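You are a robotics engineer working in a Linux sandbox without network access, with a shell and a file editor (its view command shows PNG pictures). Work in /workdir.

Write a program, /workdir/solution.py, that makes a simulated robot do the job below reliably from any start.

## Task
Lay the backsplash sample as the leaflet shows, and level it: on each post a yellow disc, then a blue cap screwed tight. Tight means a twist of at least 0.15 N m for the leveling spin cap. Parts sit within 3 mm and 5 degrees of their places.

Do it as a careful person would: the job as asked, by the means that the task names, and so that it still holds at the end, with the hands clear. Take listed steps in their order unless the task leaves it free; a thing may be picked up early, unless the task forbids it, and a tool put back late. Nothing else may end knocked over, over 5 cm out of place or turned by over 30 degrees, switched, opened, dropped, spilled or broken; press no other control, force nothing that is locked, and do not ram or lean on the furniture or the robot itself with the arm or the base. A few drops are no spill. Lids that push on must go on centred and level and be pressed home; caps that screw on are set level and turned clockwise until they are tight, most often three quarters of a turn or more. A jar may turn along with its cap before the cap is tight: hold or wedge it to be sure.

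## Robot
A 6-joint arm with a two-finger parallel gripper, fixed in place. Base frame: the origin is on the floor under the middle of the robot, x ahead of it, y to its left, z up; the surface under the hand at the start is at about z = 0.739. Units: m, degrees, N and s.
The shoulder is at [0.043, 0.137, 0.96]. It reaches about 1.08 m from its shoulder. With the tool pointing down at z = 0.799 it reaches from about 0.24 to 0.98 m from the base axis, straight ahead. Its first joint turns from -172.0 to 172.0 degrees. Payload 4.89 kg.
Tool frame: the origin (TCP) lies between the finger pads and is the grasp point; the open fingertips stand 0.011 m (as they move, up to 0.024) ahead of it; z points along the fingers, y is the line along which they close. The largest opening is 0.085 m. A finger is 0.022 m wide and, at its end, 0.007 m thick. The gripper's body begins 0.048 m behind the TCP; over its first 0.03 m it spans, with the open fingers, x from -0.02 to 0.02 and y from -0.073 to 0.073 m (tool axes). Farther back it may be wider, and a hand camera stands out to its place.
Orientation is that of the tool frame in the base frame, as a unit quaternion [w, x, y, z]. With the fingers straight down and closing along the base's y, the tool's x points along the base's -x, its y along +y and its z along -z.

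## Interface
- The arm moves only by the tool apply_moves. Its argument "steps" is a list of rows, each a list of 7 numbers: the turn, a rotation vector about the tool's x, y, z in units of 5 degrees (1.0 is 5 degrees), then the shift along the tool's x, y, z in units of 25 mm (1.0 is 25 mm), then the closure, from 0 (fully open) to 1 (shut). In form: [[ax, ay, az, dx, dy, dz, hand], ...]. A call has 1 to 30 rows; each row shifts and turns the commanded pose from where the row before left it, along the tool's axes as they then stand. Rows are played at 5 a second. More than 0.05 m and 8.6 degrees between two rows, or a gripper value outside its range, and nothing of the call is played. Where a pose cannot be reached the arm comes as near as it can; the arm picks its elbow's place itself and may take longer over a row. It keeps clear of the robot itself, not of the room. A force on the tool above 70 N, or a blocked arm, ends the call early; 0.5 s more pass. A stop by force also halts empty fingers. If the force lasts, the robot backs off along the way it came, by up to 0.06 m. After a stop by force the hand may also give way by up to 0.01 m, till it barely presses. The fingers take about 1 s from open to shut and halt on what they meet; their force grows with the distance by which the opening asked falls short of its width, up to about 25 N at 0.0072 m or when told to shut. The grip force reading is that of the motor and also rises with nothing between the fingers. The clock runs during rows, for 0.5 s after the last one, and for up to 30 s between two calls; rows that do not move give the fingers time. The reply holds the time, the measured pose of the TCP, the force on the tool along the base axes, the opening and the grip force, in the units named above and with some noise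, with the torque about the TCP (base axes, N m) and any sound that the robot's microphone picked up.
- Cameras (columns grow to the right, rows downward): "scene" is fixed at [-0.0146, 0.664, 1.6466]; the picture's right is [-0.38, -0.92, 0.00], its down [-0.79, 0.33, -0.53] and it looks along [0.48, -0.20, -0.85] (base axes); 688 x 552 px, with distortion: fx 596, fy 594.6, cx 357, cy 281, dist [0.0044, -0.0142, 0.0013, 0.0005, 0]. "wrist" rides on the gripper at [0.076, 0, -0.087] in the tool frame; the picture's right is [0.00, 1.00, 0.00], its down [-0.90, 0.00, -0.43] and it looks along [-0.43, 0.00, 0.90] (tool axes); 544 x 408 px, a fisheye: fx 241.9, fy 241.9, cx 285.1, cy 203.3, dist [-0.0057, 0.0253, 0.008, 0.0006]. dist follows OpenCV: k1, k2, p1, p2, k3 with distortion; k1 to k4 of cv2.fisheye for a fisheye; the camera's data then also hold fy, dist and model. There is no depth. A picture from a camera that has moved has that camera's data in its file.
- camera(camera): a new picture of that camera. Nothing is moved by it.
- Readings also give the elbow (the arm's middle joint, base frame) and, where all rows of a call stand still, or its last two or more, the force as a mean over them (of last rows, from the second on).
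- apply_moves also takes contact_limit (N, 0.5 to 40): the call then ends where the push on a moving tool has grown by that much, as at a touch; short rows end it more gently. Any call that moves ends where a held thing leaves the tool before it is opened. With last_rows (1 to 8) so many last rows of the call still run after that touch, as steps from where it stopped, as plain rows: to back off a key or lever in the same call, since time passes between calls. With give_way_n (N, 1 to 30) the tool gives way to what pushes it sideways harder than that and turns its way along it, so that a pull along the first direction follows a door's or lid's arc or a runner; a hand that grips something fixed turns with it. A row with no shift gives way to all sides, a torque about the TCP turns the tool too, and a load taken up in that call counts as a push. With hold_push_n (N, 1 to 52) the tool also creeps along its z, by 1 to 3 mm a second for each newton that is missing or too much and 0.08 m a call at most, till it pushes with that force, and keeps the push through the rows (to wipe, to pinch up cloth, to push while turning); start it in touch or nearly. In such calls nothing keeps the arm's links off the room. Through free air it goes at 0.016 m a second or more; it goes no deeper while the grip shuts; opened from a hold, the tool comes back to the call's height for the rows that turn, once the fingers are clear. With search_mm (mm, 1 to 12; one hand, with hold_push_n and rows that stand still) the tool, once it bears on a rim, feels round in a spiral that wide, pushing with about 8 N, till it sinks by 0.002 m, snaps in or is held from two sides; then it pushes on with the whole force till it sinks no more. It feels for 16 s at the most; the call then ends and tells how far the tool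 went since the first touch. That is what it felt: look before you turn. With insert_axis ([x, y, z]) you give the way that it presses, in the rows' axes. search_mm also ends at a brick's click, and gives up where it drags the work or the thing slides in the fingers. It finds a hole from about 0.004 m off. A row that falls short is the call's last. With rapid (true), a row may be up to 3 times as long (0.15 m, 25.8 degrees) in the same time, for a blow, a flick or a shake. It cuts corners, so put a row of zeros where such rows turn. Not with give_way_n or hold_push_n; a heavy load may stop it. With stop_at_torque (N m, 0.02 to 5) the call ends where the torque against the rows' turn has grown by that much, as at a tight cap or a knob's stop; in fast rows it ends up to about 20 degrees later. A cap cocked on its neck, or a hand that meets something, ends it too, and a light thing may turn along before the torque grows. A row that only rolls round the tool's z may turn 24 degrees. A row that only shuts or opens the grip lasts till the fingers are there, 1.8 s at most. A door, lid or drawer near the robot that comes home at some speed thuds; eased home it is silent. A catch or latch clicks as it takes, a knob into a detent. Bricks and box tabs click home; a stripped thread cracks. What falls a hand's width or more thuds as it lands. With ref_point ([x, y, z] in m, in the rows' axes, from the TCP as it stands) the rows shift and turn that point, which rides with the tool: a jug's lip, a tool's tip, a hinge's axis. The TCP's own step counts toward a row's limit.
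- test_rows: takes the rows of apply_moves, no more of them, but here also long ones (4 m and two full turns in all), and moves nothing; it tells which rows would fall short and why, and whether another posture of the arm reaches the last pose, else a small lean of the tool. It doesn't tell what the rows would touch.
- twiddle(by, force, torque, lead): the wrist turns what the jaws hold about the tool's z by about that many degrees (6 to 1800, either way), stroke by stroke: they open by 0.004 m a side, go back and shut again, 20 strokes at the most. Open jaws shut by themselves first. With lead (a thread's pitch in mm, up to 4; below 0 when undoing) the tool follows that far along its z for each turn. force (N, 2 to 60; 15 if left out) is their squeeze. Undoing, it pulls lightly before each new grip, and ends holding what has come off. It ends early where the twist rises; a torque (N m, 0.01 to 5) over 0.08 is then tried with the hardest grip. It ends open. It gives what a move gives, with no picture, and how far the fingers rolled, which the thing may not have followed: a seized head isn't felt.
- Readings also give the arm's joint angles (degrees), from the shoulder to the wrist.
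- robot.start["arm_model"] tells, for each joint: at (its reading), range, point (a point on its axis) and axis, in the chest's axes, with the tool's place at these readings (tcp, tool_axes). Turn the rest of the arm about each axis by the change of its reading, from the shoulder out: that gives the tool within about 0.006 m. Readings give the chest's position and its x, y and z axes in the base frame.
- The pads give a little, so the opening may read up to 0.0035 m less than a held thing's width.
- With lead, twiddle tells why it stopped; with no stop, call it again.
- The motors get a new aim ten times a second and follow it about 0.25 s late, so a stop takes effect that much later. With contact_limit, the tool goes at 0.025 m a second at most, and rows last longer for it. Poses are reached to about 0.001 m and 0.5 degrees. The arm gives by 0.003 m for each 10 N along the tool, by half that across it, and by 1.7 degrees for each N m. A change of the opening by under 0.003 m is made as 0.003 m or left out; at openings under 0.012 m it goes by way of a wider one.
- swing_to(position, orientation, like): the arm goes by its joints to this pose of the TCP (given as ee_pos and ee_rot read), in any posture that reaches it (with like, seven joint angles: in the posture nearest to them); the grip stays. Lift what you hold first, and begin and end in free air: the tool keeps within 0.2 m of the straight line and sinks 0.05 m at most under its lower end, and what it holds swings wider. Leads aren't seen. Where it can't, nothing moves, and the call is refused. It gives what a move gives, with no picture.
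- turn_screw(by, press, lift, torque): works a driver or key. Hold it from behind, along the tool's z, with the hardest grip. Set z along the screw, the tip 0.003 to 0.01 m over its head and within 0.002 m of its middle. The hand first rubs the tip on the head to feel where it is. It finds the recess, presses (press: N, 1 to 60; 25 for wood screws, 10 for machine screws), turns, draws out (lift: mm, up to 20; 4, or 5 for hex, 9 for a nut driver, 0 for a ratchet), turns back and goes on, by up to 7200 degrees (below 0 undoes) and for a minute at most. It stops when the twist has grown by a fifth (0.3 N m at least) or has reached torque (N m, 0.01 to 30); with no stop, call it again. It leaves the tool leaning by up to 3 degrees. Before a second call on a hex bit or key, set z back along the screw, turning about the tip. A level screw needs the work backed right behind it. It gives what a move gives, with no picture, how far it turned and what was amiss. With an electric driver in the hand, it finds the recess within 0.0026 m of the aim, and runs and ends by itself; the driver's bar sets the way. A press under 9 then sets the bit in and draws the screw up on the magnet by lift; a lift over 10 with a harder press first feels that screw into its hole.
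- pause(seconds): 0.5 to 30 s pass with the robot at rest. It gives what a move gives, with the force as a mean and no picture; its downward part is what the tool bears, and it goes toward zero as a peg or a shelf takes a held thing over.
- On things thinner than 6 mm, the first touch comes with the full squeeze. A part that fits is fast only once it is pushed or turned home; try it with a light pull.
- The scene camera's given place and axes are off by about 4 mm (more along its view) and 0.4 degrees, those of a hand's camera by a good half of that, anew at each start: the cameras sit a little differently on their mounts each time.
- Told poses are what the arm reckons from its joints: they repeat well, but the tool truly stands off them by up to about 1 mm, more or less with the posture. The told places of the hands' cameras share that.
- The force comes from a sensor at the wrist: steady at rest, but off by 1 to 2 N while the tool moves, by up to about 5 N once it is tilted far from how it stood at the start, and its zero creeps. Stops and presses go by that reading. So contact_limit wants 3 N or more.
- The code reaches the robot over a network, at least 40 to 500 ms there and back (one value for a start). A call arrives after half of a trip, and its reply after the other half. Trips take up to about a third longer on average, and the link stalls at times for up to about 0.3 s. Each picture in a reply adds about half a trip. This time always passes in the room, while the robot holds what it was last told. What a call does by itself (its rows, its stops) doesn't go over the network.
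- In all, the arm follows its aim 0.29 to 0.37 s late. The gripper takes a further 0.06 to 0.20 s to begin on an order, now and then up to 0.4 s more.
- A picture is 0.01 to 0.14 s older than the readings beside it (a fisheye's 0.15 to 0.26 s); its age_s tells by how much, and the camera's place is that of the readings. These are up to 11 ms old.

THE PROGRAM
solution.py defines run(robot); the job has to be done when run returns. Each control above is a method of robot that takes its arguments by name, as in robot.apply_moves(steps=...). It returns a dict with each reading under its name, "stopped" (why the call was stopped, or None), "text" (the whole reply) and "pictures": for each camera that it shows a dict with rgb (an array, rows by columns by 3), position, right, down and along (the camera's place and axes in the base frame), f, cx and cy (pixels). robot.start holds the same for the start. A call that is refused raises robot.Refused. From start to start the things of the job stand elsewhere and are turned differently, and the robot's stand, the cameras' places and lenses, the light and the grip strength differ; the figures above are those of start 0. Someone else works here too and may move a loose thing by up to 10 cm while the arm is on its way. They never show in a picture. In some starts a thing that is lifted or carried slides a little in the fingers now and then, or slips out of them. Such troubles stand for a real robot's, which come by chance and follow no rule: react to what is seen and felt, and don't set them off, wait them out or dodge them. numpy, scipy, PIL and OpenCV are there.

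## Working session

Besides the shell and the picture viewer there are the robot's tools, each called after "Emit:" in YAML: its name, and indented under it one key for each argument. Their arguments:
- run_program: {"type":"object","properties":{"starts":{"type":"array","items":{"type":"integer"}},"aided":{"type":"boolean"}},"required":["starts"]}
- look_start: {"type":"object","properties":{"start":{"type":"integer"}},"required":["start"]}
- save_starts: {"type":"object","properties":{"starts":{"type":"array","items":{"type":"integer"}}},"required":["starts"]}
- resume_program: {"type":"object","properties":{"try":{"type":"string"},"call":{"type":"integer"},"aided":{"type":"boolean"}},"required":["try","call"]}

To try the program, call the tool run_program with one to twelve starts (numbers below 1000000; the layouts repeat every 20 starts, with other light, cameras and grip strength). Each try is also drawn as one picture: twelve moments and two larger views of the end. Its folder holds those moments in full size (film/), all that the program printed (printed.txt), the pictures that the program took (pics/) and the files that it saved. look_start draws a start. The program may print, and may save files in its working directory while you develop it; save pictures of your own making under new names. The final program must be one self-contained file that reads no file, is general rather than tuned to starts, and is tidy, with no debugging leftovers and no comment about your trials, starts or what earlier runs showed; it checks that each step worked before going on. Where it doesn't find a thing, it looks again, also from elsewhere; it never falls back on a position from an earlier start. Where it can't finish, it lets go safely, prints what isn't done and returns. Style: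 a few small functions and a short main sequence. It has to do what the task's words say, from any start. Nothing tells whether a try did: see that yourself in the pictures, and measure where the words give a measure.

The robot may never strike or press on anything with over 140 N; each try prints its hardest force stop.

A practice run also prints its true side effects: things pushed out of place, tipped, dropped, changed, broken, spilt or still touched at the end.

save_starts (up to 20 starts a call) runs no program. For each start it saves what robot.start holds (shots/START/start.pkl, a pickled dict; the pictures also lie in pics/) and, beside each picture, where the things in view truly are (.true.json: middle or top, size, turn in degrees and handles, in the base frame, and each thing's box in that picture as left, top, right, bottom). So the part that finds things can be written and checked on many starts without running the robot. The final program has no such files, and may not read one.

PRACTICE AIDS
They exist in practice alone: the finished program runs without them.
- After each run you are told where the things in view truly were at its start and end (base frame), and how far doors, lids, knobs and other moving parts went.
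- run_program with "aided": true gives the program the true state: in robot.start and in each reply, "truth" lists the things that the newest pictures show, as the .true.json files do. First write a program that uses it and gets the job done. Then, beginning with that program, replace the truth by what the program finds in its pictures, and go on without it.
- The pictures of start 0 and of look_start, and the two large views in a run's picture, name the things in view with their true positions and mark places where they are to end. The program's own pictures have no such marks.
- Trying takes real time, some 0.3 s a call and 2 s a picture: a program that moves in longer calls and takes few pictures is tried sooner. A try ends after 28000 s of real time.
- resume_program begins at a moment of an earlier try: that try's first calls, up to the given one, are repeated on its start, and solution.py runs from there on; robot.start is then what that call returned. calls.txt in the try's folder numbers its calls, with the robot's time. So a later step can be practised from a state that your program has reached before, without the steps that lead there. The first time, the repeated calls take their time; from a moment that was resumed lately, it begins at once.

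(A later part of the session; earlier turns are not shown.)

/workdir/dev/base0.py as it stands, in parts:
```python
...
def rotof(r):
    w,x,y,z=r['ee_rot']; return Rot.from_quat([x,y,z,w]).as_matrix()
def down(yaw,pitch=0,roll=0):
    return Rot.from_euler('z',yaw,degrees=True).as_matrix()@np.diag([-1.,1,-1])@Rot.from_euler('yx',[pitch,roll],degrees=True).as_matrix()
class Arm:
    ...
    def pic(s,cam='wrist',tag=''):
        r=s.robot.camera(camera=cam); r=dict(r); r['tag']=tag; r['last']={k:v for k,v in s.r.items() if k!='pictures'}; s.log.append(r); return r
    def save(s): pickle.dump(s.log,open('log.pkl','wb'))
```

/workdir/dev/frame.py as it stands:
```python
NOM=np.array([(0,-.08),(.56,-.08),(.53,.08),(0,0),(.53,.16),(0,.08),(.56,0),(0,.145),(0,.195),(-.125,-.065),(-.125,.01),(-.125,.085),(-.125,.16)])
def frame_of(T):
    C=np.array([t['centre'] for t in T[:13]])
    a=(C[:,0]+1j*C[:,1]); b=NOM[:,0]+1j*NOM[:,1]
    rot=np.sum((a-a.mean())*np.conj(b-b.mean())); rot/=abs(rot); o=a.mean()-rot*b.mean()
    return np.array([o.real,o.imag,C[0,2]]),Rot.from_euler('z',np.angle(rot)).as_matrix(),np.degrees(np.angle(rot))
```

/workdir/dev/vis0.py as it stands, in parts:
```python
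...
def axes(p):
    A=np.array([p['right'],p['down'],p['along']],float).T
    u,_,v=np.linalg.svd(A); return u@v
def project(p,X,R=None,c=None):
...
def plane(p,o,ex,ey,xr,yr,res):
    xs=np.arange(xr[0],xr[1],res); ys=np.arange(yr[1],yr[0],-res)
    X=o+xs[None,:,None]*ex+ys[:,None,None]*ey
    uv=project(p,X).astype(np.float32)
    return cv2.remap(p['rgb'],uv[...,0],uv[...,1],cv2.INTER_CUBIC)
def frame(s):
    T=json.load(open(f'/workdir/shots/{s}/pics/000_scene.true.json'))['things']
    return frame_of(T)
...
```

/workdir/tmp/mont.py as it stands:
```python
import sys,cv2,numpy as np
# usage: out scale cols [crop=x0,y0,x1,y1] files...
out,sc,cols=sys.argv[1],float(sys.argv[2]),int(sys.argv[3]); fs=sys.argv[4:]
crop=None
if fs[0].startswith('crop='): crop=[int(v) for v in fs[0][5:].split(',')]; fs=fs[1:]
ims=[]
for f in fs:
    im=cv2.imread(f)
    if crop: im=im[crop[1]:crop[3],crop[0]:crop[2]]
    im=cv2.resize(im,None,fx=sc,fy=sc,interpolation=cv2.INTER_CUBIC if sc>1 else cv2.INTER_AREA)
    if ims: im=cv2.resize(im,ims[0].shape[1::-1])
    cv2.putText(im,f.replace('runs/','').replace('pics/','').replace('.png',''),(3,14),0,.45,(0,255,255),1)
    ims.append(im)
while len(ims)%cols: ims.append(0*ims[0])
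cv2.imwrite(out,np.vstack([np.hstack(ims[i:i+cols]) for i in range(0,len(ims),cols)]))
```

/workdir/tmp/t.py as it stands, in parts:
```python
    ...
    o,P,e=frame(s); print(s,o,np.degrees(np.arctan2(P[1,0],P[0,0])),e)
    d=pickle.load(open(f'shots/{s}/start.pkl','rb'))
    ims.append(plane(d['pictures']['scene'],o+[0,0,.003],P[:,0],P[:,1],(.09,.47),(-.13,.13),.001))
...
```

View /workdir/tmp/a.png

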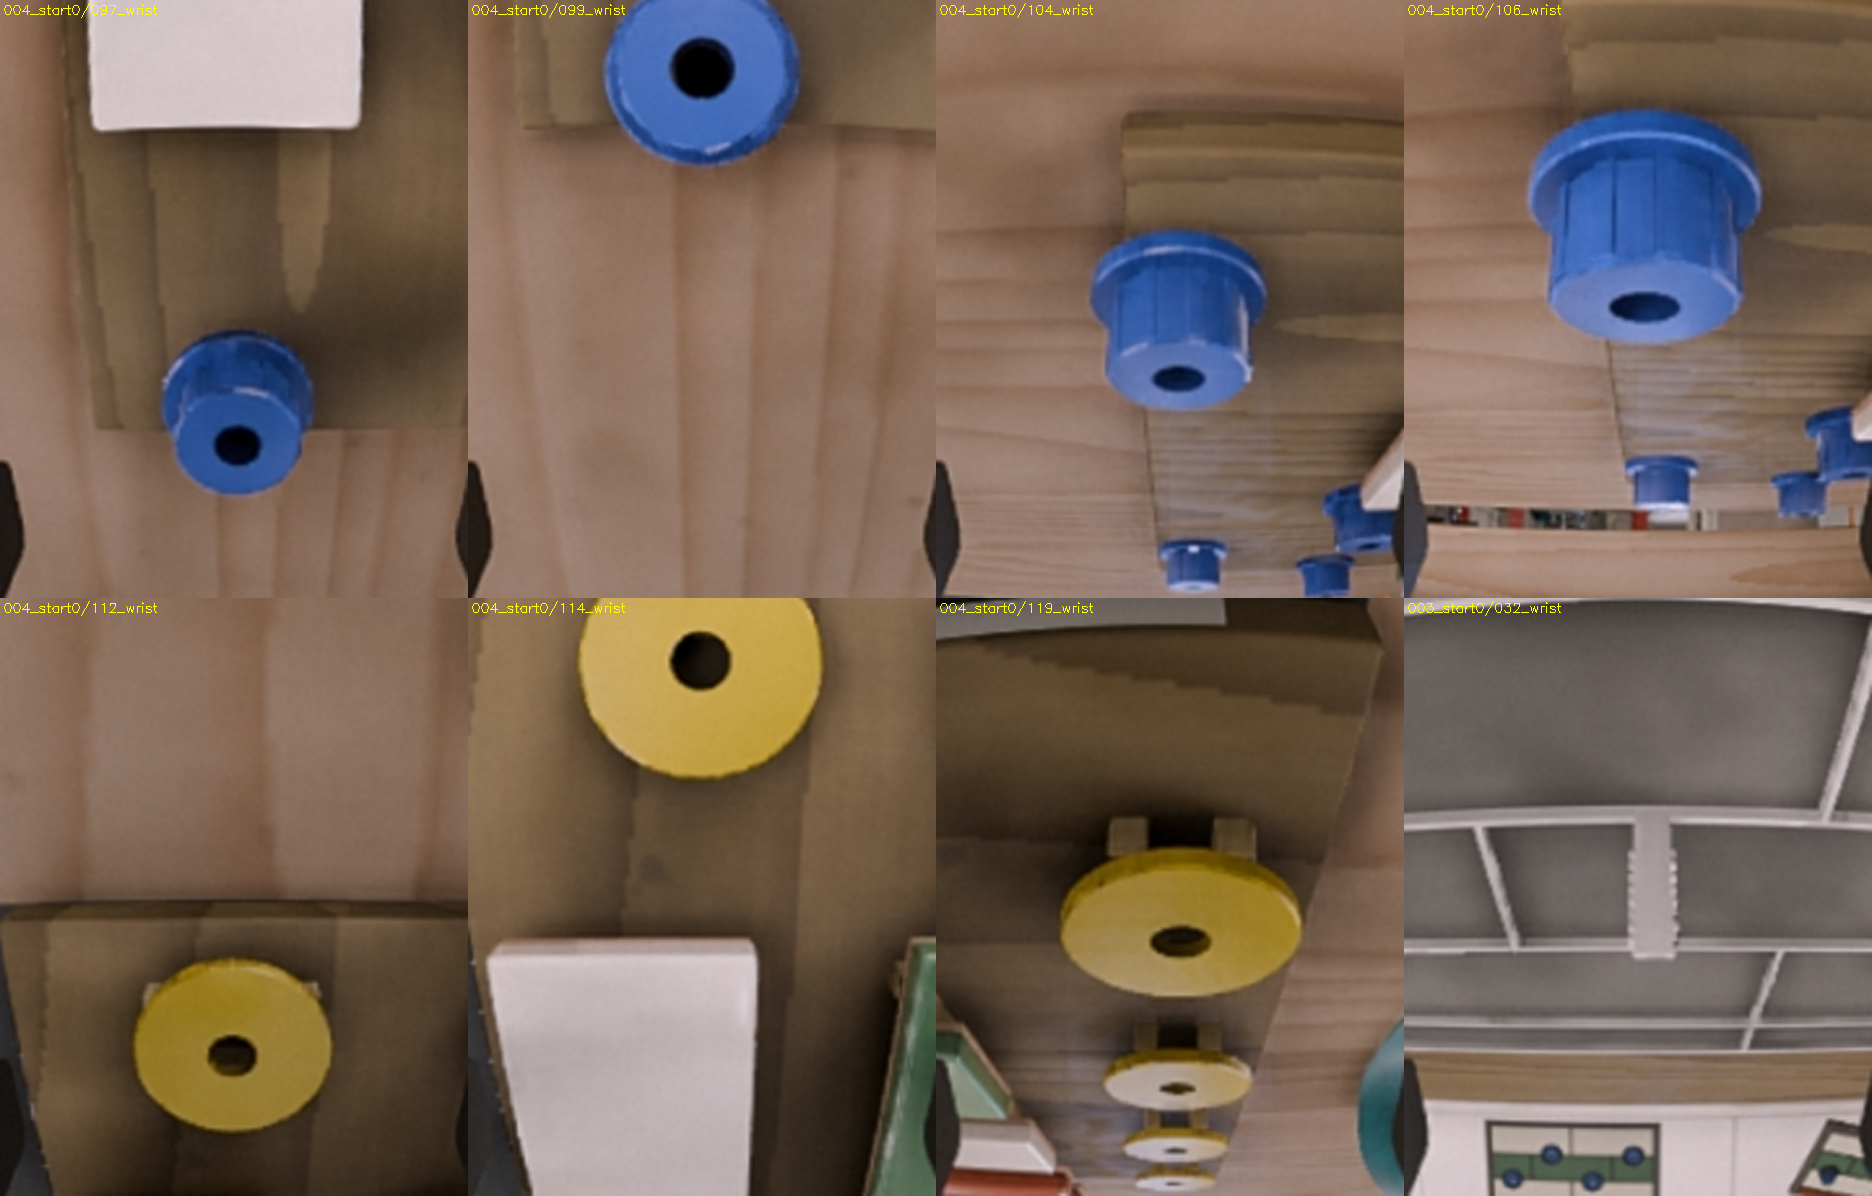

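```bash
cd /workdir; cat > tmp/fit.py <<'E'
import sys; sys.path.insert(0,'dev')
from vis0 import *
from scipy.optimize import least_squares
from scipy.ndimage import gaussian_filter1d, map_coordinates
L=pickle.load(open('runs/003_start0/log.pkl','rb'))[:17]
pics=[l['pictures']['wrist'] for l in L]
o,P,e=frame(0)
YS=np.array([-.093,-.039,.015,.069,.093]); XS=np.array([-.154,-.077,0,.077,.154])
S=[] # kind, idx, along
for i in range(5):
    for x in np.arange(-.148,.149,.004):
        if min(abs(x-XS))>.007: S.append((1,i,x))
for i,(a,b) in [(0,(-.093,.093)),(4,(-.093,.093)),(2,(-.093,-.039)),(2,(.015,.093)),(1,(-.039,.015)),(3,(-.039,.015))]:
    for y in np.arange(a,b,.003):
        if min(abs(y-YS))>.006: S.append((0,i,y))
S=np.array(S); K=S[:,0].astype(int); I=S[:,1].astype(int)
N=np.eye(3)[K]
def pts(q):
    xs=XS+np.array([q[0],q[1],0,q[2],q[3]]); ys=YS+np.array([q[4],q[5],q[6],q[7],-q[4]])
    X=np.zeros((len(S),3)); X[:,0]=np.where(K==1,S[:,2],xs[I]); X[:,1]=np.where(K==1,ys[I],S[:,2]); return X
def cam(p,x):
    R=axes(p); return R@Rot.from_rotvec(x[7:10]).as_matrix(), p['position']+R@x[4:7]
def world(x,X): return o+P@(np.array([.28,0,.003])+x[:3])+X@(P@Rot.from_rotvec([0,0,x[3]]).as_matrix()).T
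G=[cv2.cvtColor(p['rgb'],cv2.COLOR_RGB2GRAY).astype(float) for p in pics]
x=np.zeros(20)
def proj(p,X,x): return project(p,X,*cam(p,x))+x[18:20]*1000
for rng,free in [(8,10),(4,10),(2,10),(2,18),(2,20)]:
    obs=[]
    for p,g in zip(pics,G):
        X=pts(x[10:18]); Wd=world(x,X); uv=proj(p,Wd,x); T=np.eye(3)[1-K]
        t=proj(p,world(x,X+T*1e-3),x)-uv; t/=np.linalg.norm(t,axis=1)[:,None]; n=np.stack([-t[:,1],t[:,0]],1)
        v=(cam(p,x)[1]-Wd)@P; slope=np.abs((v*N).sum(1)/v[:,2])
        s=np.arange(-rng-5,rng+5.01,.25); q=uv[:,None]+s[None,:,None]*n[:,None]
        pr=map_coordinates(g,[q[...,1],q[...,0]],order=1)
        rd=-gaussian_filter1d(pr,5,axis=1,order=2)*25; rd[:,:20]=0; rd[:,-20:]=0
        k=rd.argmax(1).clip(1,len(s)-2); r=np.arange(len(k)); a,b,c=rd[r,k-1],rd[r,k],rd[r,k+1]
        off=s[k]+.25*.5*(a-c)/(a-2*b+c-1e-9)
        ok=(b>8)&(pr.min(1)>45)&(slope<.6)&(a>0)&(c>0)
        obs.append((ok,(uv+off[:,None]*n)[ok],n[ok]))
    def res(y,split=False):
        xx=x.copy(); xx[:free]=y; Wd=world(xx,pts(xx[10:18]))
        out=[((proj(p,Wd[ok],xx)-u)*n).sum(1) for p,(ok,u,n) in zip(pics,obs)]
        return out if split else np.concatenate(out)
    r=least_squares(res,x[:free],loss='soft_l1',f_scale=.3,x_scale=1e-3); x[:free]=r.x
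    print(x*1000,'\n',np.array([np.median(np.abs(v)) for v in res(r.x,True)]),len(r.fun))
# per-view board offsets
for p,(ok,u,n) in zip(pics,obs):
    def res(y):
        xx=x.copy(); xx[:4]+=y; return ((proj(p,world(xx,pts(xx[10:18]))[ok],xx)-u)*n).sum(1)
    r=least_squares(res,np.zeros(4),loss='soft_l1',f_scale=.3,x_scale=1e-3); print(r.x*1000,np.median(np.abs(r.fun)))
pickle.dump(x,open('tmp/x0.pkl','wb'))
# rib profile straight from above
s=np.arange(-.005,.00501,.00025)
for lo,hi in [(-.08,.08),(.3,.5),(.8,1.1)]:
    acc=[]
    for p,g in zip(pics,G):
        X=pts(x[10:18]); Wd=world(x,X); v=(cam(p,x)[1]-Wd)@P; sl=(v*N).sum(1)/v[:,2]
        m=(sl*np.sign(sl)**(lo>0)>lo)&(sl*np.sign(sl)**(lo>0)<hi)&(np.linalg.norm(v,axis=1)<.175+lo*.06)&(I>0)&(I<4)
        sg=np.sign(sl)**(lo>0)
        q=proj(p,world(x,X[m][:,None]+s[None,:,None]*(N*sg[:,None])[m][:,None]),x)
        pr=map_coordinates(g,[q[...,1],q[...,0]],order=3); acc+=list(pr[pr.min(1)>45])
    print(lo,len(acc),np.median(acc,0).round())
# post
p=dict(pics[12]); R,c=cam(p,x); p.update(right=R[:,0],down=R[:,1],along=R[:,2],position=c,cx=p['cx']+x[18]*1000,cy=p['cy']+x[19]*1000)
ims=[]
for k,y,xs in [(12,-.039,.0385),(13,.015,-.0385),(12,.015,.1155),(10,-.039,-.1155)]:
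    p=dict(pics[k]); R,c=cam(p,x); p.update(right=R[:,0],down=R[:,1],along=R[:,2],position=c,cx=p['cx']+x[18]*1000,cy=p['cy']+x[19]*1000)
    im=plane(p,world(x,np.array([xs,y-.001,0])),P[:,0],P[:,2],(-.015,.015),(-.01,.045),.0001)
    for i in range(0,550,10): im[i,:8 if i%50 else 20]=(255,0,0)
    for i in range(0,300,10): im[:8 if i%50 else 20,i]=(255,0,0); im[250:253,i]=(255,0,0)
    ims.append(im)
cv2.imwrite('tmp/a.png',np.hstack(ims)[:,:,::-1])
E
python3 tmp/fit.py
```

```text
[ 0.1469  2.161  -1.5773  0.4896 -0.8902  1.0358  4.0857 -6.0131  2.2898  0.8826  0.      0.      0.      0.      0.      0.      0.      0.      0.      0.    ] 
 [0.3794 0.3315 0.4322 0.2634 0.3716 0.2279 0.3209 0.6039 0.4792 0.5773 1.3883 1.6989 1.742  0.3208 0.2909 0.2906 0.1769] 3646
[ 0.133   2.1765 -1.6188  0.5619 -0.8682  1.0621  4.1316 -5.8803  2.1744  0.7883  0.      0.      0.      0.      0.      0.      0.      0.      0.      0.    ] 
 [0.3866 0.287  0.4157 0.2735 0.4159 0.2258 0.314  0.5541 0.4653 0.569  1.4104 1.6937 1.8006 0.3734 0.2923 0.2926 0.1764] 3675
[ 0.1971  2.1612 -1.7953  0.4784 -0.8815  1.2565  4.2704 -4.9823  2.2061  0.7243  0.      0.      0.      0.      0.      0.      0.      0.      0.      0.    ] 
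 [0.3454 0.2804 0.4293 0.3108 0.3731 0.1791 0.2856 0.5242 0.3769 0.4857 1.4635 1.6589 1.2705 0.7218 0.2374 0.2679 0.1689] 3539
[ 0.1309  1.8319 -0.7612  0.9656 -0.6366  1.6469  6.3338 -1.0661  1.0321 -0.3202  1.0512  0.5086 -0.53   -0.9715  2.0086  1.0019 -0.0334 -0.9436  0.      0.    ] 
 [0.1217 0.2385 0.2512 0.2162 0.193  0.1552 0.1599 0.2322 0.1919 0.1528 0.1581 0.1001 0.2084 0.5748 0.1596 0.1941 0.1483] 3485
[ 0.1131  1.8339 -0.5324  0.9929 -0.7271  1.6476  6.3346 -0.9232 -3.5736 -0.6699  1.1462  0.5894 -0.5824 -1.0189  2.11    1.0429 -0.0555 -1.0326 -1.1859 -0.0672] 
 [0.12   0.2415 0.2268 0.192  0.1895 0.1403 0.1289 0.2703 0.189  0.1624 0.1286 0.0981 0.2786 0.3653 0.1667 0.1597 0.1689] 3676
[ 0.1733  0.0003 -0.2969 -0.3213] 0.13532238109504985
[-0.384  -0.0248  0.2707  0.4506] 0.10688169456769474
[-0.0193 -0.0495  0.5069 -0.2826] 0.08777820806418268
[-0.115   0.0104  0.3672 -0.1962] 0.09866999650256489
[-0.0987 -0.0603  0.15   -0.816 ] 0.16675546920868323
[-0.0878 -0.0219  0.1587 -0.9409] 0.1417456913925269
[-0.1146 -0.0881  0.0168  0.6243] 0.09958735813674038
[ 0.0102  0.228  -0.1216  0.3423] 0.12258061823817114
[ 0.2356 -0.0672 -0.2667 -0.9011] 0.13213988332426146
[ 0.0344  0.0837 -0.397   0.3067] 0.10690169638877375
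[ 0.0495  0.0395 -0.2302 -0.2022] 0.13221971673405256
[ 0.1584 -0.0673  0.1639  0.2205] 0.064693800116709
[-0.2238  0.049   0.0926  0.7349] 0.12118852937743724
[-0.2162  0.0229  0.2708  1.1938] 0.13705873407357114
[ 0.1204  0.063  -0.0952 -0.5239] 0.1674909789917195
[ 0.0322 -0.0941 -0.1847 -0.3495] 0.1208097009823155
[ 0.2065 -0.0433 -0.2779  0.4234] 0.14658218034193288
-0.08 73 [ 91.  90.  88.  86.  85.  84.  83.  82.  81.  80.  78.  76.  74.  81. 104. 134. 160. 181. 189. 190. 189. 186. 181. 170. 149. 119.  94.  76.  73.  74.  77.  79.  80.  80.  80.  81.  81.  82.  83.
  85.  87.]
0.3 478 [ 84.  83.  83.  83.  82.  82.  81.  80.  79.  78.  77.  76.  77.  83.  95. 115. 137. 156. 171. 178. 178. 173. 166. 157. 148. 141. 135. 128. 118. 105.  92.  81.  74.  70.  70.  72.  73.  74.  75.
  76.  77.]
0.8 273 [ 86.  85.  85.  84.  83.  83.  83.  83.  82.  82.  83.  87.  93. 105. 118. 133. 146. 156. 164. 165. 164. 162. 156. 150. 144. 137. 133. 132. 130. 130. 128. 126. 120. 116. 110. 102.  97.  88.  82.
  75.  72.]
```

View /workdir/tmp/a.png

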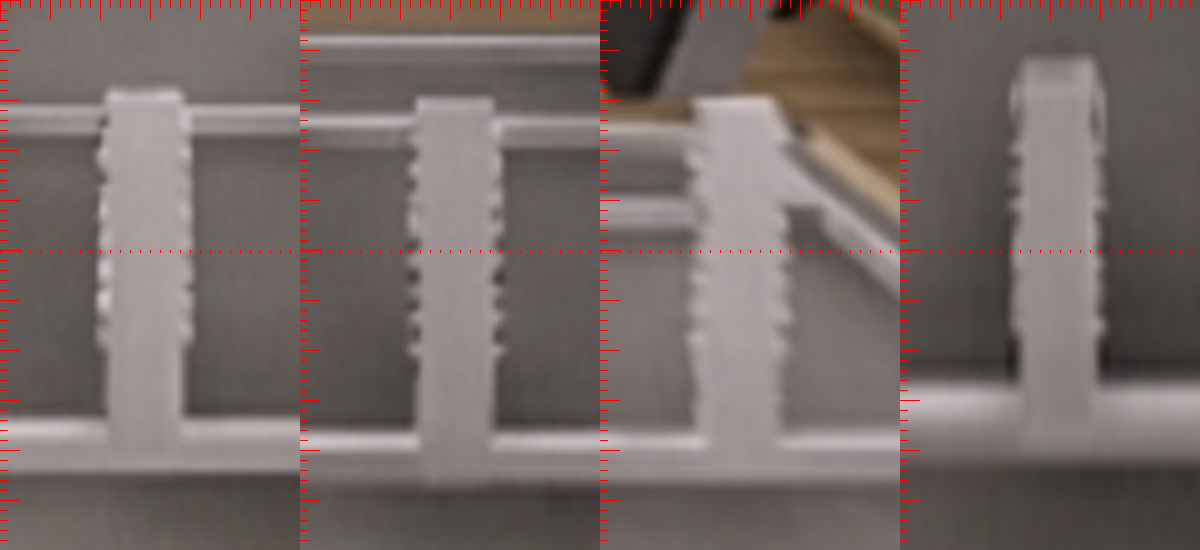

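```bash
cd /workdir; cat > dev/e4.py <<'E'
def run(robot):
    a=Arm(robot)
    o,P,yaw=frame_of(robot.start['truth'])
    W=lambda x,y,z:o+P@np.array([x,y,z])
    B=lambda x,y,z:W(x+.2801,y+.00183,z-.001)
    def st(tag):
        r=a.r; print(tag,'pos',(P.T@(r['ee_pos']-B(0,0,0))*1000).round(2),'rot',Rot.from_matrix(down(yaw).T@rotof(r)).as_rotvec(degrees=True).round(2),'F',(P.T@r['contact_force']).round(1),(P.T@r['ft_torque']).round(2),r['opening'],r['finger_force'],r['stopped'],r.get('sound',''))
    def go(p=None,R=None,**k): return a.go(p,R,say=False,**k)
    def fine(p):
        for i in range(4):
            e=np.array(a.r['ee_pos'])-p
            if np.hypot(*e[:2])<.00025: break
            a.p=a.p+e*.7; go(p)
    def truth(i): 
        r=a.pic(); t=r['truth'][i]; print('TRUTH',t['name'],(P.T@(t['centre']-B(0,0,0))*1000).round(1),t['yaw']-yaw,t['tilt'])
    go(W(0,-.08,.15),down(yaw),opening=.062)
    go(W(0.076,-.08,.06),rest=2); a.pic()
    go(W(0,-.08,.06),rest=2); a.pic()
    go(W(0,-.08,.005+.021-.006),step=.01); fine(a.p); st('at')
    go(opening=0,rest=3); st('grip')
    go(W(0,-.08,.09),rest=2); truth(0)
    zc=.010+.021-.006
    go(B(-.0765,-.0675,.09),rest=2); truth(0)
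    go(B(-.0765,-.0675,zc+.008),rest=2,step=.01); truth(0)
    for dx,dy in [(0,-2),(0,-1.5),(0,-1),(0,-.5),(0,0),(.6,0),(1.2,0),(0,0)]:
        p=B(-.0765+dx/1000,-.0645+dy/1000,zc+.006); go(p,step=.002); fine(p); st(f'above {dx} {dy}')
        go(p-[0,0,.003],step=.001,rest=2); st('   3')
        go(p-[0,0,.005],step=.001,rest=2); st('   1')
        if dx: truth(0)
        go(p,step=.002)
    go(p-[0,0,.005],step=.001,rest=2); st('   1'); truth(0)
    go(opening=.056,rest=2); st('open')
    go(B(0,-.0645,.08),rest=2) if go(B(-.0765,-.0645,.08)) else 0; truth(0)
    # disc
    go(W(-.125,-.065,.08),opening=.06,rest=2); a.pic()
    go(W(-.125,-.065,-.001+.0226-.007),step=.01); fine(a.p); st('at disc')
    go(opening=0,rest=3); st('grip')
    go(W(-.125,-.065,.08),rest=2); truth(9)
    zc=.004+.0226-.007
    go(B(-.11475,-.038,.08)); p=B(-.11475,-.038,zc+.044); go(p,step=.01); fine(p); truth(9)
    for z in (40,38,36,34,30,25,20):
        go(B(-.11475,-.038,zc+z/1000),step=.002,rest=2); st(f'disc {z}')
        if a.r['contact_force'][2]>8: break
    go(opening=.05,rest=2); go(B(-.11475,-.038,.08),rest=2); truth(9)
    # cap
    c=np.array(robot.start['truth'][13]['centre'])
    go(c+[0,0,.09],opening=.05,rest=2); c=np.array(a.pic()['truth'][13]['centre'])
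    go(c+[0,0,.011+.0235-.014],step=.01); fine(a.p); st('at cap')
    go(opening=0,rest=3); st('grip')
    go(c+[0,0,.09],rest=2); truth(13)
    zc=.022+.0235-.014
    go(B(-.11475,-.038,.09)); p=B(-.11475,-.038,zc+.044); go(p,step=.01); fine(p); truth(13)
    for z in (40,38,36,34,32,30,28,26,24,22,20,18,16,14,12):
        go(B(-.11475,-.038,zc+z/1000),step=.002,rest=2); st(f'cap {z}')
        if a.r['contact_force'][2]>4: break
    truth(13)
    for i in range(2):
        a.r=robot.twiddle(by=720,force=20,torque=.25,lead=3); print(a.r['text']); print(a.r.keys()); st('tw'); truth(13)
    a.save()
E
cat dev/base0.py dev/frame.py dev/e4.py > solution.py
```

```text
(no output)
```

Emit:
run_program:
  starts: [0]
  aided: true

```text
start 0: the program ran to its end; ended at 299 s after 140 calls; force stops 0; side effects: none; picture: runs/005_start0/film.png
truly, at the start (base frame, m): slim white tile middle [0.312, 0.521, 0.764], turned -52.0 degrees; slim white tile middle [0.658, 0.08, 0.764], turned -52.0 degrees; green half tile middle [0.765, 0.203, 0.764], turned -52.0 degrees; slim green tile middle [0.375, 0.57, 0.764], turned -52.0 degrees; green half tile middle [0.828, 0.252, 0.764], turned -52.0 degrees; slim white tile middle [0.438, 0.62, 0.764], turned -52.0 degrees; slim white tile middle [0.721, 0.13, 0.764], turned -52.0 degrees; brown liner tile middle [0.489, 0.66, 0.766], turned -52.0 degrees; brown liner tile middle [0.528, 0.691, 0.766], turned -52.0 degrees; glaze shield disc middle [0.247, 0.628, 0.761], turned -52.0 degrees; glaze shield disc middle [0.306, 0.675, 0.761], turned -52.0 degrees; glaze shield disc middle [0.365, 0.721, 0.761], turned -52.0 degrees; glaze shield disc middle [0.424, 0.767, 0.761], turned -52.0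 degrees; leveling spin cap middle [0.746, -0.029, 0.762], turned 134.0 degrees; leveling spin cap middle [0.916, 0.116, 0.762], turned -36.0 degrees; leveling spin cap middle [0.901, 0.209, 0.762], turned -12.0 degrees
truly, at the end (base frame, m): slim white tile middle [0.452, 0.372, 0.768], turned -52.0 degrees; green half tile middle [0.765, 0.203, 0.764], turned -52.0 degrees; slim green tile middle [0.375, 0.57, 0.764], turned -52.0 degrees; green half tile middle [0.828, 0.252, 0.764], turned -52.0 degrees; slim white tile middle [0.438, 0.62, 0.764], turned -52.0 degrees; slim white tile middle [0.721, 0.13, 0.764], turned -52.0 degrees; brown liner tile middle [0.489, 0.66, 0.766], turned -52.0 degrees; brown liner tile middle [0.528, 0.691, 0.766], turned -52.0 degrees; glaze shield disc middle [0.449, 0.419, 0.775], turned -43.0 degrees; glaze shield disc middle [0.306, 0.675, 0.761], turned -52.0 degrees; glaze shield disc middle [0.365, 0.721, 0.761], turned -52.0 degrees; glaze shield disc middle [0.424, 0.767, 0.761], turned -52.0 degrees; leveling spin cap middle [0.448, 0.418, 0.788], turned 136.0 degrees; leveling spin cap middle [0.916, 0.116, 0.762], turned -36.0 degrees; leveling spin cap middle [0.901, 0.209, 0.762], turned -12.0 degrees; leveling spin cap middle [0.808, 0.121, 0.762], turned 38.0 degrees
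-0.2  0.5  0.4] [-0.07 -0.03  0.01] 0.0269 24.9 None 
cap 32 pos [-114.58  -37.9    63.8 ] rot [0.05 0.1  0.08] F [0.2 0.4 1.1] [-0.04  0.04  0.  ] 0.0269 24.9 None 
cap 30 pos [-114.6   -37.76   61.8 ] rot [0.05 0.1  0.08] F [0.1 0.1 1.1] [0.   0.   0.01] 0.0269 25.0 None 
cap 28 pos [-114.6   -37.76   59.6 ] rot [0.05 0.1  0.08] F [-0.3  0.2  0.5] [-0.02 -0.05  0.01] 0.0269 24.8 None 
cap 26 pos [-114.38  -37.8    57.6 ] rot [0.05 0.1  0.08] F [ 0.2 -0.8 -0.7] [ 0.01 -0.06  0.02] 0.0269 24.3 None 
cap 24 pos [-114.38  -37.8    57.5 ] rot [0.05 0.1  0.08] F [-0.1 -0.2  2.7] [-0.07 -0.04  0.01] 0.0269 25.1 None 
cap 22 pos [-114.38  -37.8    57.5 ] rot [0.05 0.1  0.08] F [-0.4 -1.5  8. ] [-0.12 -0.04  0.02] 0.0269 24.4 None 
TRUTH leveling spin cap [-114.7  -37.7   37. ] 185.86937891005527 0
clock: 246.0
ee_pos: [0.4485, 0.4183, 0.8169]
ee_rot: [0.001, 0.439, 0.898, 0.002]
contact_force: [0.4, 0.7, 0.1]
mean force: [0.33, 0.55, 0.2]
ft_torque: [-0.09, 0.06, 0.01]
opening: 0.0409
finger_force: 0.0
joint angles: [33.5, 25.7, 0.0, 110.9, 136.9, 89.9, 85.6]
elbow: [0.21, 0.107, 1.3429]
chest position: [-0.0, 0.0, 0.9601]
chest axes: [[1.0, 0.0, 0.0], [0.0, 1.0, 0.0], [0.0, 0.0, 1.0]]
fingers rolled: 720.0
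strokes: 5
dict_keys(['stopped', 'text', 'clock', 'ee_pos', 'ee_rot', 'contact_force', 'mean force', 'ft_torque', 'opening', 'finger_force', 'joint angles', 'elbow', 'chest position', 'chest axes', 'fingers rolled', 'strokes', 'truth', 'pictures'])
tw pos [-115.22  -37.9    53.9 ] rot [-0.26 -0.    0.24] F [-0.3  0.7  0.1] [-0.1  -0.03  0.01] 0.0409 0.0 None 
TRUTH leveling spin cap [-114.7  -37.7   31. ] 186.86937891005527 0
clock: 298.4
ee_pos: [0.4481, 0.4186, 0.8113]
ee_rot: [0.0, 0.44, 0.898, 0.001]
contact_force: [0.1, 0.9, 0.8]
mean force: [-0.08, 0.84, 0.76]
ft_torque: [-0.11, 0.01, 0.0]
opening: 0.0409
finger_force: 0.1
joint angles: [33.6, 26.3, 0.0, 110.9, 137.3, 90.0, 85.8]
elbow: [0.2129, 0.1101, 1.3411]
chest position: [-0.0, 0.0, 0.9601]
chest axes: [[1.0, 0.0, 0.0], [0.0, 1.0, 0.0], [0.0, 0.0, 1.0]]
fingers rolled: 720.0
strokes: 5
dict_keys(['stopped', 'text', 'clock', 'ee_pos', 'ee_rot', 'contact_force', 'mean force', 'ft_torque', 'opening', 'finger_force', 'joint angles', 'elbow', 'chest position', 'chest axes', 'fingers rolled', 'strokes', 'truth', 'pictures'])
tw pos [-115.71  -38.03   48.3 ] rot [-0.1   0.05  0.34] F [-0.6  0.6  0.8] [-0.08 -0.08  0.  ] 0.0409 0.1 None 
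TRUTH leveling spin cap [-115.3  -38.5   25. ] 187.86937891005527 0
```

```bash
cd /workdir; d=$(ls -d runs/* | tail -1); cut -c1-220 $d/printed.txt | head -85; ls $d/pics | grep png | tr '\n' ' '
```

```text
at pos [-280.21  -82.56   20.9 ] rot [0.05 0.1  0.08] F [0.1 0.4 0.2] [-0.07  0.01  0.01] 0.0624 0.1 None 
grip pos [-280.14  -82.48   21.  ] rot [0.05 0.1  0.08] F [ 0.7 -0.3  0.2] [-0.05  0.09  0.04] 0.0501 24.6 None 
TRUTH slim white tile [-279.5  -82.5   71. ] -0.130621089944718 0
TRUTH slim white tile [-76.1 -67.9  70. ] -0.130621089944718 0
TRUTH slim white tile [-76.1 -67.9  13. ] -0.130621089944718 0
above 0 -2 pos [-76.13 -66.81  31.  ] rot [0.05 0.1  0.08] F [ 0.4  0.3 -1.5] [-0.04  0.07  0.02] 0.0501 24.8 None 
   3 pos [-76.28 -66.19  28.5 ] rot [0.05 0.1  0.08] F [-0.7  2.5  0.4] [-0.07  0.03  0.01] 0.0501 24.7 None 
   1 pos [-76.25 -65.19  27.2 ] rot [-0.1   0.05  0.08] F [0.9 4.5 2.2] [-0.06  0.04  0.01] 0.0501 24.8 None 
above 0 -1.5 pos [-77.16 -65.37  31.2 ] rot [0.05 0.1  0.08] F [ 0.   0.5 -1.2] [-0.06  0.01  0.01] 0.0501 24.5 None 
   3 pos [-76.94 -65.41  27.8 ] rot [0.05 0.1  0.08] F [ 0.3  0.4 -0.9] [-0.05  0.05  0.01] 0.0501 24.2 None 
   1 pos [-76.82 -65.25  26.6 ] rot [-0.05  0.15 -0.07] F [-1.1  2.5  1.5] [-0.02  0.    0.02] 0.0501 24.6 None 
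above 0 -1 pos [-76.53 -65.86  31.3 ] rot [0.05 0.1  0.08] F [-0.3  0.7 -1.2] [-0.1  -0.05  0.  ] 0.0501 24.5 None 
   3 pos [-76.27 -65.69  27.9 ] rot [0.05 0.1  0.08] F [-0.   0.3 -1.6] [-0.03 -0.    0.  ] 0.0501 24.4 None 
   1 pos [-76.44 -65.42  26.7 ] rot [0.   0.   0.08] F [-0.1  2.1  0.4] [-0.03 -0.04  0.04] 0.0501 24.7 None 
above 0 -0.5 pos [-76.36 -64.34  31.3 ] rot [0.05 0.1  0.08] F [ 0.1  0.4 -2. ] [-0.04  0.01  0.02] 0.0501 24.6 None 
   3 pos [-76.45 -64.14  28.  ] rot [0.05 0.1  0.08] F [ 0.   0.5 -1.5] [-0.05  0.    0.02] 0.0501 24.1 None 
   1 pos [-76.37 -64.2   26.  ] rot [0.05 0.1  0.08] F [-0.2  0.4 -1.2] [-0.05 -0.02  0.02] 0.0501 24.6 None 
above 0 0 pos [-76.64 -64.38  31.  ] rot [0.05 0.1  0.08] F [-0.1  0.6 -1.6] [-0.09 -0.02  0.  ] 0.0501 24.6 None 
   3 pos [-76.42 -64.42  28.  ] rot [0.05 0.1  0.08] F [ 0.2  0.5 -1.5] [-0.06  0.02  0.01] 0.0501 24.1 None 
   1 pos [-76.45 -64.14  25.7 ] rot [0.05 0.1  0.08] F [ 0.   0.4 -0.9] [-0.05  0.02  0.01] 0.0501 24.8 None 
above 0.6 0 pos [-75.61 -64.04  31.  ] rot [0.05 0.1  0.08] F [ 0.   0.4 -1.8] [-0.06  0.02  0.01] 0.0501 24.8 None 
   3 pos [-75.81 -64.14  28.3 ] rot [0.05 0.1  0.08] F [-0.5  0.4 -1.4] [-0.04 -0.06  0.01] 0.0501 24.8 None 
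   1 pos [-76.17 -64.11  26.8 ] rot [-0.05 -0.1  -0.07] F [-1.3  0.9  0. ] [-0.11 -0.08  0.04] 0.0501 24.2 None 
TRUTH slim white tile [-75.9 -64.4   7. ] -0.130621089944718 0
above 1.2 0 pos [-74.87 -64.88  30.6 ] rot [0.05 0.1  0.08] F [-0.3  0.9 -1.3] [-0.14 -0.04  0.01] 0.0501 25.0 None 
   3 pos [-75.09 -64.83  28.4 ] rot [-0.05 -0.1   0.08] F [-1.7  0.9  0.6] [-0.08 -0.24  0.03] 0.0501 24.6 None 
   1 pos [-75.17 -64.77  26.9 ] rot [-0.05 -0.36  0.08] F [-1.9 -0.2  2.4] [ 0.03 -0.27  0.  ] 0.0501 24.6 None 
TRUTH slim white tile [-75.1 -65.    7. ] -0.130621089944718 1
above 0 0 pos [-76.09 -64.17  30.9 ] rot [0.05 0.1  0.08] F [-0.4  0.8 -1.2] [-0.09 -0.05  0.02] 0.0501 24.4 None 
   3 pos [-76.53 -64.08  27.9 ] rot [0.05 0.1  0.08] F [-0.3  0.5 -1. ] [-0.07 -0.04  0.01] 0.0501 24.3 None 
   1 pos [-76.51 -64.22  25.9 ] rot [0.05 0.1  0.08] F [-0.1  0.6 -1. ] [-0.07  0.01  0.  ] 0.0501 24.2 None 
   1 pos [-76.43 -64.28  26.2 ] rot [0.05 0.1  0.08] F [ 0.1  0.2 -0.7] [-0.03  0.03  0.01] 0.0501 24.5 None 
TRUTH slim white tile [-75.9 -64.4   6. ] -0.130621089944718 1
open pos [-76.43 -64.28  26.3 ] rot [0.05 0.1  0.08] F [-0.1  0.2  0.1] [-0.02 -0.02  0.01] 0.0563 0.1 None 
TRUTH slim white tile [-75.9 -64.4   5. ] -0.130621089944718 0
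at disc pos [-404.91  -66.68   15.7 ] rot [0.05 0.1  0.08] F [-0.3  0.7  0.4] [-0.11 -0.04  0.02] 0.0605 0.0 None 
grip pos [-404.91  -66.68   16.  ] rot [0.05 0.1  0.08] F [0.1 0.7 0.6] [-0.11  0.01  0.02] 0.04 24.7 None 
TRUTH glaze shield disc [-405.4  -66.3   63. ] -0.130621089944718 0
TRUTH glaze shield disc [-114.7  -37.7   48. ] 9.869378910055282 0
disc 40 pos [-114.12  -37.63   59.7 ] rot [0.05 0.1  0.08] F [-0.1  0.3  0.4] [-0.04 -0.01  0.02] 0.0392 22.9 None 
disc 38 pos [-114.83  -38.21   57.7 ] rot [0.05 0.1  0.08] F [-0.4  0.2  1. ] [-0.02 -0.04  0.01] 0.0392 23.0 None 
disc 36 pos [-114.77  -38.13   55.7 ] rot [0.05 0.1  0.08] F [ 0.1 -0.1  0.1] [0.02 0.02 0.02] 0.0392 22.6 None 
disc 34 pos [-114.71  -38.05   53.7 ] rot [0.05 0.1  0.08] F [0.1 0.7 0.1] [-0.11  0.01  0.01] 0.0392 22.7 None 
disc 30 pos [-114.95  -38.37   50.5 ] rot [0.05 0.1  0.08] F [-0.2  0.5  0.9] [-0.07 -0.02  0.01] 0.0392 23.4 None 
disc 25 pos [-114.85  -38.07   45.5 ] rot [0.05 0.1  0.08] F [-0.1  0.4  0.2] [-0.06 -0.01  0.03] 0.0392 22.6 None 
disc 20 pos [-115.    -37.95   40.2 ] rot [0.05 0.1  0.08] F [-0.3  0.5  0.6] [-0.06 -0.06  0.02] 0.0392 22.9 None 
TRUTH glaze shield disc [-114.7  -37.7   11. ] 10.869378910055282 29
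at cap pos [420.9  -80.15  19.3 ] rot [0.05 0.1  0.08] F [-0.1  0.2 -0.2] [-0.03 -0.02  0.  ] 0.0501 0.1 None 
grip pos [420.9  -80.15  19.4 ] rot [0.05 0.1  0.08] F [-0.6  0.4  0.1] [-0.06 -0.07  0.01] 0.0269 25.3 None 
TRUTH leveling spin cap [419.7 -80.9  68. ] 185.86937891005527 0
TRUTH leveling spin cap [-115.3  -38.5   55. ] 185.86937891005527 0
cap 40 pos [-115.05  -38.17   72.2 ] rot [0.05 0.1  0.08] F [-0.5  0.5  0.6] [-0.07 -0.05  0.01] 0.0269 24.6 None 
cap 38 pos [-114.65  -37.97   70.1 ] rot [0.05 0.1  0.08] F [-0.2  0.2  0.4] [-0.02 -0.02  0.02] 0.0269 24.7 None 
cap 36 pos [-114.79  -37.99   68.2 ] rot [0.05 0.1  0.08] F [-0.9  0.1  0.5] [-0.01 -0.12  0.01] 0.0269 24.5 None 
cap 34 pos [-114.66  -37.83   66.  ] rot [0.05 0.1  0.08] F [-0.2  0.5  0.4] [-0.07 -0.03  0.01] 0.0269 24.9 None 
cap 32 pos [-114.58  -37.9    63.8 ] rot [0.05 0.1  0.08] F [0.2 0.4 1.1] [-0.04  0.04  0.  ] 0.0269 24.9 None 
cap 30 pos [-114.6   -37.76   61.8 ] rot [0.05 0.1  0.08] F [0.1 0.1 1.1] [0.   0.   0.01] 0.0269 25.0 None 
cap 28 pos [-114.6   -37.76   59.6 ] rot [0.05 0.1  0.08] F [-0.3  0.2  0.5] [-0.02 -0.05  0.01] 0.0269 24.8 None 
cap 26 pos [-114.38  -37.8    57.6 ] rot [0.05 0.1  0.08] F [ 0.2 -0.8 -0.7] [ 0.01 -0.06  0.02] 0.0269 24.3 None 
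cap 24 pos [-114.38  -37.8    57.5 ] rot [0.05 0.1  0.08] F [-0.1 -0.2  2.7] [-0.07 -0.04  0.01] 0.0269 25.1 None 
cap 22 pos [-114.38  -37.8    57.5 ] rot [0.05 0.1  0.08] F [-0.4 -1.5  8. ] [-0.12 -0.04  0.02] 0.0269 24.4 None 
TRUTH leveling spin cap [-114.7  -37.7   37. ] 185.86937891005527 0
clock: 246.0
ee_pos: [0.4485, 0.4183, 0.8169]
ee_rot: [0.001, 0.439, 0.898, 0.002]
contact_force: [0.4, 0.7, 0.1]
mean force: [0.33, 0.55, 0.2]
ft_torque: [-0.09, 0.06, 0.01]
opening: 0.0409
finger_force: 0.0
joint angles: [33.5, 25.7, 0.0, 110.9, 136.9, 89.9, 85.6]
elbow: [0.21, 0.107, 1.3429]
chest position: [-0.0, 0.0, 0.9601]
chest axes: [[1.0, 0.0, 0.0], [0.0, 1.0, 0.0], [0.0, 0.0, 1.0]]
fingers rolled: 720.0
strokes: 5
dict_keys(['stopped', 'text', 'clock', 'ee_pos', 'ee_rot', 'contact_force', 'mean force', 'ft_torque', 'opening', 'finger_force', 'joint angles', 'elbow', 'chest position', 'chest axes', 'fingers rolled', 'strokes', 'tru
tw pos [-115.22  -37.9    53.9 ] rot [-0.26 -0.    0.24] F [-0.3  0.7  0.1] [-0.1  -0.03  0.01] 0.0409 0.0 None 
TRUTH leveling spin cap [-114.7  -37.7   31. ] 186.86937891005527 0
clock: 298.4
ee_pos: [0.4481, 0.4186, 0.8113]
ee_rot: [0.0, 0.44, 0.898, 0.001]
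contact_force: [0.1, 0.9, 0.8]
mean force: [-0.08, 0.84, 0.76]
ft_torque: [-0.11, 0.01, 0.0]
000_scene.png 000_wrist.png 004_wrist.png 006_wrist.png 016_wrist.png 018_wrist.png 021_wrist.png 076_wrist.png 087_wrist.png 100_wrist.png 105_wrist.png 108_wrist.png 113_wrist.png 121_wrist.png 133_wrist.png 135_wrist.png 144_wrist.png 152_wrist.png 165_wrist.png 168_wrist.png 171_wrist.png 
```

Emit:
save_starts:
  starts: [20,21,22,23,24,25,26,27,28,29,30,31,32,33,34,35,36,37,38,39]

```text
shots/20: start.pkl, pics/000_scene.true.json, pics/000_wrist.true.json
shots/21: start.pkl, pics/000_scene.true.json, pics/000_wrist.true.json
shots/22: start.pkl, pics/000_scene.true.json, pics/000_wrist.true.json
shots/23: start.pkl, pics/000_scene.true.json, pics/000_wrist.true.json
shots/24: start.pkl, pics/000_scene.true.json, pics/000_wrist.true.json
shots/25: start.pkl, pics/000_scene.true.json, pics/000_wrist.true.json
shots/26: start.pkl, pics/000_scene.true.json, pics/000_wrist.true.json
shots/27: start.pkl, pics/000_scene.true.json, pics/000_wrist.true.json
shots/28: start.pkl, pics/000_scene.true.json, pics/000_wrist.true.json
shots/29: start.pkl, pics/000_scene.true.json, pics/000_wrist.true.json
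shots/30: start.pkl, pics/000_scene.true.json, pics/000_wrist.true.json
shots/31: start.pkl, pics/000_scene.true.json, pics/000_wrist.true.json
shots/32: start.pkl, pics/000_scene.true.json, pics/000_wrist.true.json
shots/33: start.pkl, pics/000_scene.true.json, pics/000_wrist.true.json
shots/34: start.pkl, pics/000_scene.true.json, pics/000_wrist.true.json
shots/35: start.pkl, pics/000_scene.true.json, pics/000_wrist.true.json
shots/36: start.pkl, pics/000_scene.true.json, pics/000_wrist.true.json
shots/37: start.pkl, pics/000_scene.true.json, pics/000_wrist.true.json
shots/38: start.pkl, pics/000_scene.true.json, pics/000_wrist.true.json
shots/39: start.pkl, pics/000_scene.true.json, pics/000_wrist.true.json
```

Emit:
save_starts:
  starts: [40,41,42,43,44,45,46,47,48,49,50,51,52,53,54,55,56,57,58,59]

```text
shots/40: start.pkl, pics/000_scene.true.json, pics/000_wrist.true.json
shots/41: start.pkl, pics/000_scene.true.json, pics/000_wrist.true.json
shots/42: start.pkl, pics/000_scene.true.json, pics/000_wrist.true.json
shots/43: start.pkl, pics/000_scene.true.json, pics/000_wrist.true.json
shots/44: start.pkl, pics/000_scene.true.json, pics/000_wrist.true.json
shots/45: start.pkl, pics/000_scene.true.json, pics/000_wrist.true.json
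shots/46: start.pkl, pics/000_scene.true.json, pics/000_wrist.true.json
shots/47: start.pkl, pics/000_scene.true.json, pics/000_wrist.true.json
shots/48: start.pkl, pics/000_scene.true.json, pics/000_wrist.true.json
shots/49: start.pkl, pics/000_scene.true.json, pics/000_wrist.true.json
shots/50: start.pkl, pics/000_scene.true.json, pics/000_wrist.true.json
shots/51: start.pkl, pics/000_scene.true.json, pics/000_wrist.true.json
shots/52: start.pkl, pics/000_scene.true.json, pics/000_wrist.true.json
shots/53: start.pkl, pics/000_scene.true.json, pics/000_wrist.true.json
shots/54: start.pkl, pics/000_scene.true.json, pics/000_wrist.true.json
shots/55: start.pkl, pics/000_scene.true.json, pics/000_wrist.true.json
shots/56: start.pkl, pics/000_scene.true.json, pics/000_wrist.true.json
shots/57: start.pkl, pics/000_scene.true.json, pics/000_wrist.true.json
shots/58: start.pkl, pics/000_scene.true.json, pics/000_wrist.true.json
shots/59: start.pkl, pics/000_scene.true.json, pics/000_wrist.true.json
```

```bash
cd /workdir; cat > tmp/col.py <<'E'
import sys; sys.path.insert(0,'dev')
from vis0 import *
from collections import defaultdict
D=defaultdict(list); ims=[]
for s in range(60):
    d=pickle.load(open(f'shots/{s}/start.pkl','rb')); p=d['pictures']['wrist']
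    T=json.load(open(f'/workdir/shots/{s}/pics/000_scene.true.json'))['things']
    o,P,e=frame(s%20)
    g=[t for t in T if t['name']=='slim green tile']
    if g and np.abs(np.array(g[0]['centre'])-o).max()>.002: print('differs',s,g[0]['centre'],o)
    def col(X):
        u=project(p,X)
        if 5<u[0]<538 and 3<u[1]<230 and np.hypot(u[0]-285,u[1]-203)<270:
            return p['rgb'][int(u[1]+.5),int(u[0]+.5)].astype(float)
    gs=[col(o+P@[.28+x,y,0]) for x in (-.11,-.03,.03,.11) for y in (-.065,-.01,.045)]; gs=[g for g in gs if g is not None]
    ims.append(cv2.resize(p['rgb'],None,fx=.34,fy=.34,interpolation=cv2.INTER_AREA))
    if len(gs)<3: continue
    g=np.median(gs,0); D['grey'].append(np.r_[np.log(g[0]/g[1]),np.log(g[2]/g[1]),g[1]])
    for t in T+[dict(name='plank',centre=o+P@[x,y,-.013],size=[0,0,0]) for x,y in [(.2,.16),(.35,.16),(-.12,.05)]]+[dict(name='table',centre=o+P@[x,y,-.025],size=[0,0,0]) for x,y in [(.3,-.2),(.45,-.2)]]:
        X=np.array(t['centre'])+[0,0,t['size'][2]/2]
        if 'disc' in t['name']: X=X+P@[0,.012,0]
        if 'cap' in t['name']: X=X-[0,0,.012]
        c=col(X)
        if c is not None and np.linalg.norm((X-p['position'])[:2])<.33:
            c=(c+1)/g; D[t['name'].replace('green half','slim green')].append(np.r_[np.log(c[0]/c[1]),np.log(c[2]/c[1]),c[1]])
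for k,v in D.items(): print(k,len(v)); print(np.percentile(v,[0,5,50,95,100],axis=0).T.round(2))
cv2.imwrite('tmp/a.png',np.vstack([np.hstack(ims[i:i+10]) for i in range(0,60,10)])[:,:,::-1])
E
python3 tmp/col.py; p=runs/005_start0/pics; python3 tmp/mont.py tmp/b.png 1.5 4 crop=135,20,435,330 $p/{004,021,100,105,121,135,152,171}_wrist.png
```

```text
differs 20 [0.375, 0.57, 0.759] [0.3751 0.5703 0.764 ]
differs 21 [0.407, 0.591, 0.756] [0.401  0.5205 0.757 ]
differs 22 [0.612, 0.149, 0.757] [0.6123 0.149  0.768 ]
differs 24 [0.417, 0.638, 0.773] [0.4171 0.638  0.767 ]
differs 25 [0.176, 0.637, 0.757] [0.1755 0.6366 0.759 ]
differs 27 [0.313, 0.668, 0.762] [0.313  0.6683 0.765 ]
differs 29 [0.351, 0.702, 0.772] [0.3513 0.7015 0.755 ]
differs 30 [0.268, 0.618, 0.76] [0.2677 0.6184 0.769 ]
differs 31 [0.277, 0.669, 0.765] [0.2773 0.6685 0.771 ]
differs 33 [0.271, 0.632, 0.767] [0.2705 0.6323 0.77  ]
differs 34 [0.36, 0.64, 0.77] [0.36   0.6398 0.757 ]
differs 35 [0.331, 0.631, 0.764] [0.331  0.6308 0.768 ]
differs 37 [0.164, 0.646, 0.771] [0.1641 0.6457 0.759 ]
differs 38 [0.301, 0.65, 0.769] [0.3007 0.6504 0.762 ]
differs 39 [0.181, 0.628, 0.765] [0.1806 0.6283 0.76  ]
differs 40 [0.375, 0.57, 0.767] [0.3751 0.5703 0.764 ]
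differs 41 [0.401, 0.521, 0.77] [0.401  0.5205 0.757 ]
differs 42 [0.612, 0.149, 0.761] [0.6123 0.149  0.768 ]
differs 43 [0.365, 0.548, 0.763] [0.3645 0.5487 0.757 ]
differs 44 [0.417, 0.638, 0.76] [0.4171 0.638  0.767 ]
differs 45 [0.176, 0.637, 0.767] [0.1755 0.6366 0.759 ]
differs 47 [0.313, 0.668, 0.757] [0.313  0.6683 0.765 ]
differs 48 [0.137, 0.66, 0.766] [0.137  0.6597 0.759 ]
differs 49 [0.351, 0.702, 0.767] [0.3513 0.7015 0.755 ]
differs 50 [0.267, 0.618, 0.774] [0.2677 0.6184 0.769 ]
differs 51 [0.277, 0.669, 0.773] [0.2773 0.6685 0.771 ]
differs 52 [0.305, 0.584, 0.77] [0.3052 0.584  0.759 ]
differs 53 [0.271, 0.632, 0.766] [0.2705 0.6323 0.77  ]
differs 55 [0.261, 0.637, 0.755] [0.331  0.6308 0.768 ]
differs 56 [0.179, 0.629, 0.769] [0.1793 0.6291 0.766 ]
differs 57 [0.164, 0.646, 0.774] [0.1641 0.6457 0.759 ]
differs 58 [0.301, 0.65, 0.757] [0.3007 0.6504 0.762 ]
grey 33
[[ -0.12  -0.06   0.05   0.12   0.14]
 [ -0.15  -0.11  -0.03   0.02   0.09]
 [ 97.   105.5  133.   160.1  190.5 ]]
slim white tile 45
[[-0.09 -0.04 -0.01  0.02  0.07]
 [-0.02 -0.02  0.02  0.07  0.09]
 [ 1.19  1.24  1.47  1.87  1.93]]
table 56
[[-0.    0.02  0.09  0.17  0.19]
 [-0.31 -0.28 -0.17 -0.07 -0.04]
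 [ 0.88  0.95  1.21  1.51  1.64]]
slim green tile 17
[[-0.29 -0.28 -0.18 -0.07 -0.07]
 [-0.17 -0.17 -0.11  0.01  0.01]
 [ 1.    1.06  1.18  1.39  1.49]]
brown liner tile 7
[[ 0.35  0.36  0.49  0.65  0.68]
 [-1.34 -1.14 -0.4  -0.12 -0.11]
 [ 0.51  0.55  0.77  0.89  0.92]]
glaze shield disc 15
[[ 0.05  0.06  0.11  0.17  0.18]
 [-0.63 -0.51 -0.3  -0.19 -0.17]
 [ 1.22  1.23  1.34  1.57  1.6 ]]
plank 14
[[ 0.12  0.13  0.19  0.29  0.31]
 [-0.38 -0.37 -0.23 -0.18 -0.17]
 [ 0.75  0.78  0.87  1.09  1.14]]
leveling spin cap 6
[[-1.01 -0.9  -0.47 -0.17 -0.16]
 [ 0.23  0.25  0.48  0.53  0.53]
 [ 0.63  0.67  0.89  1.15  1.18]]
```

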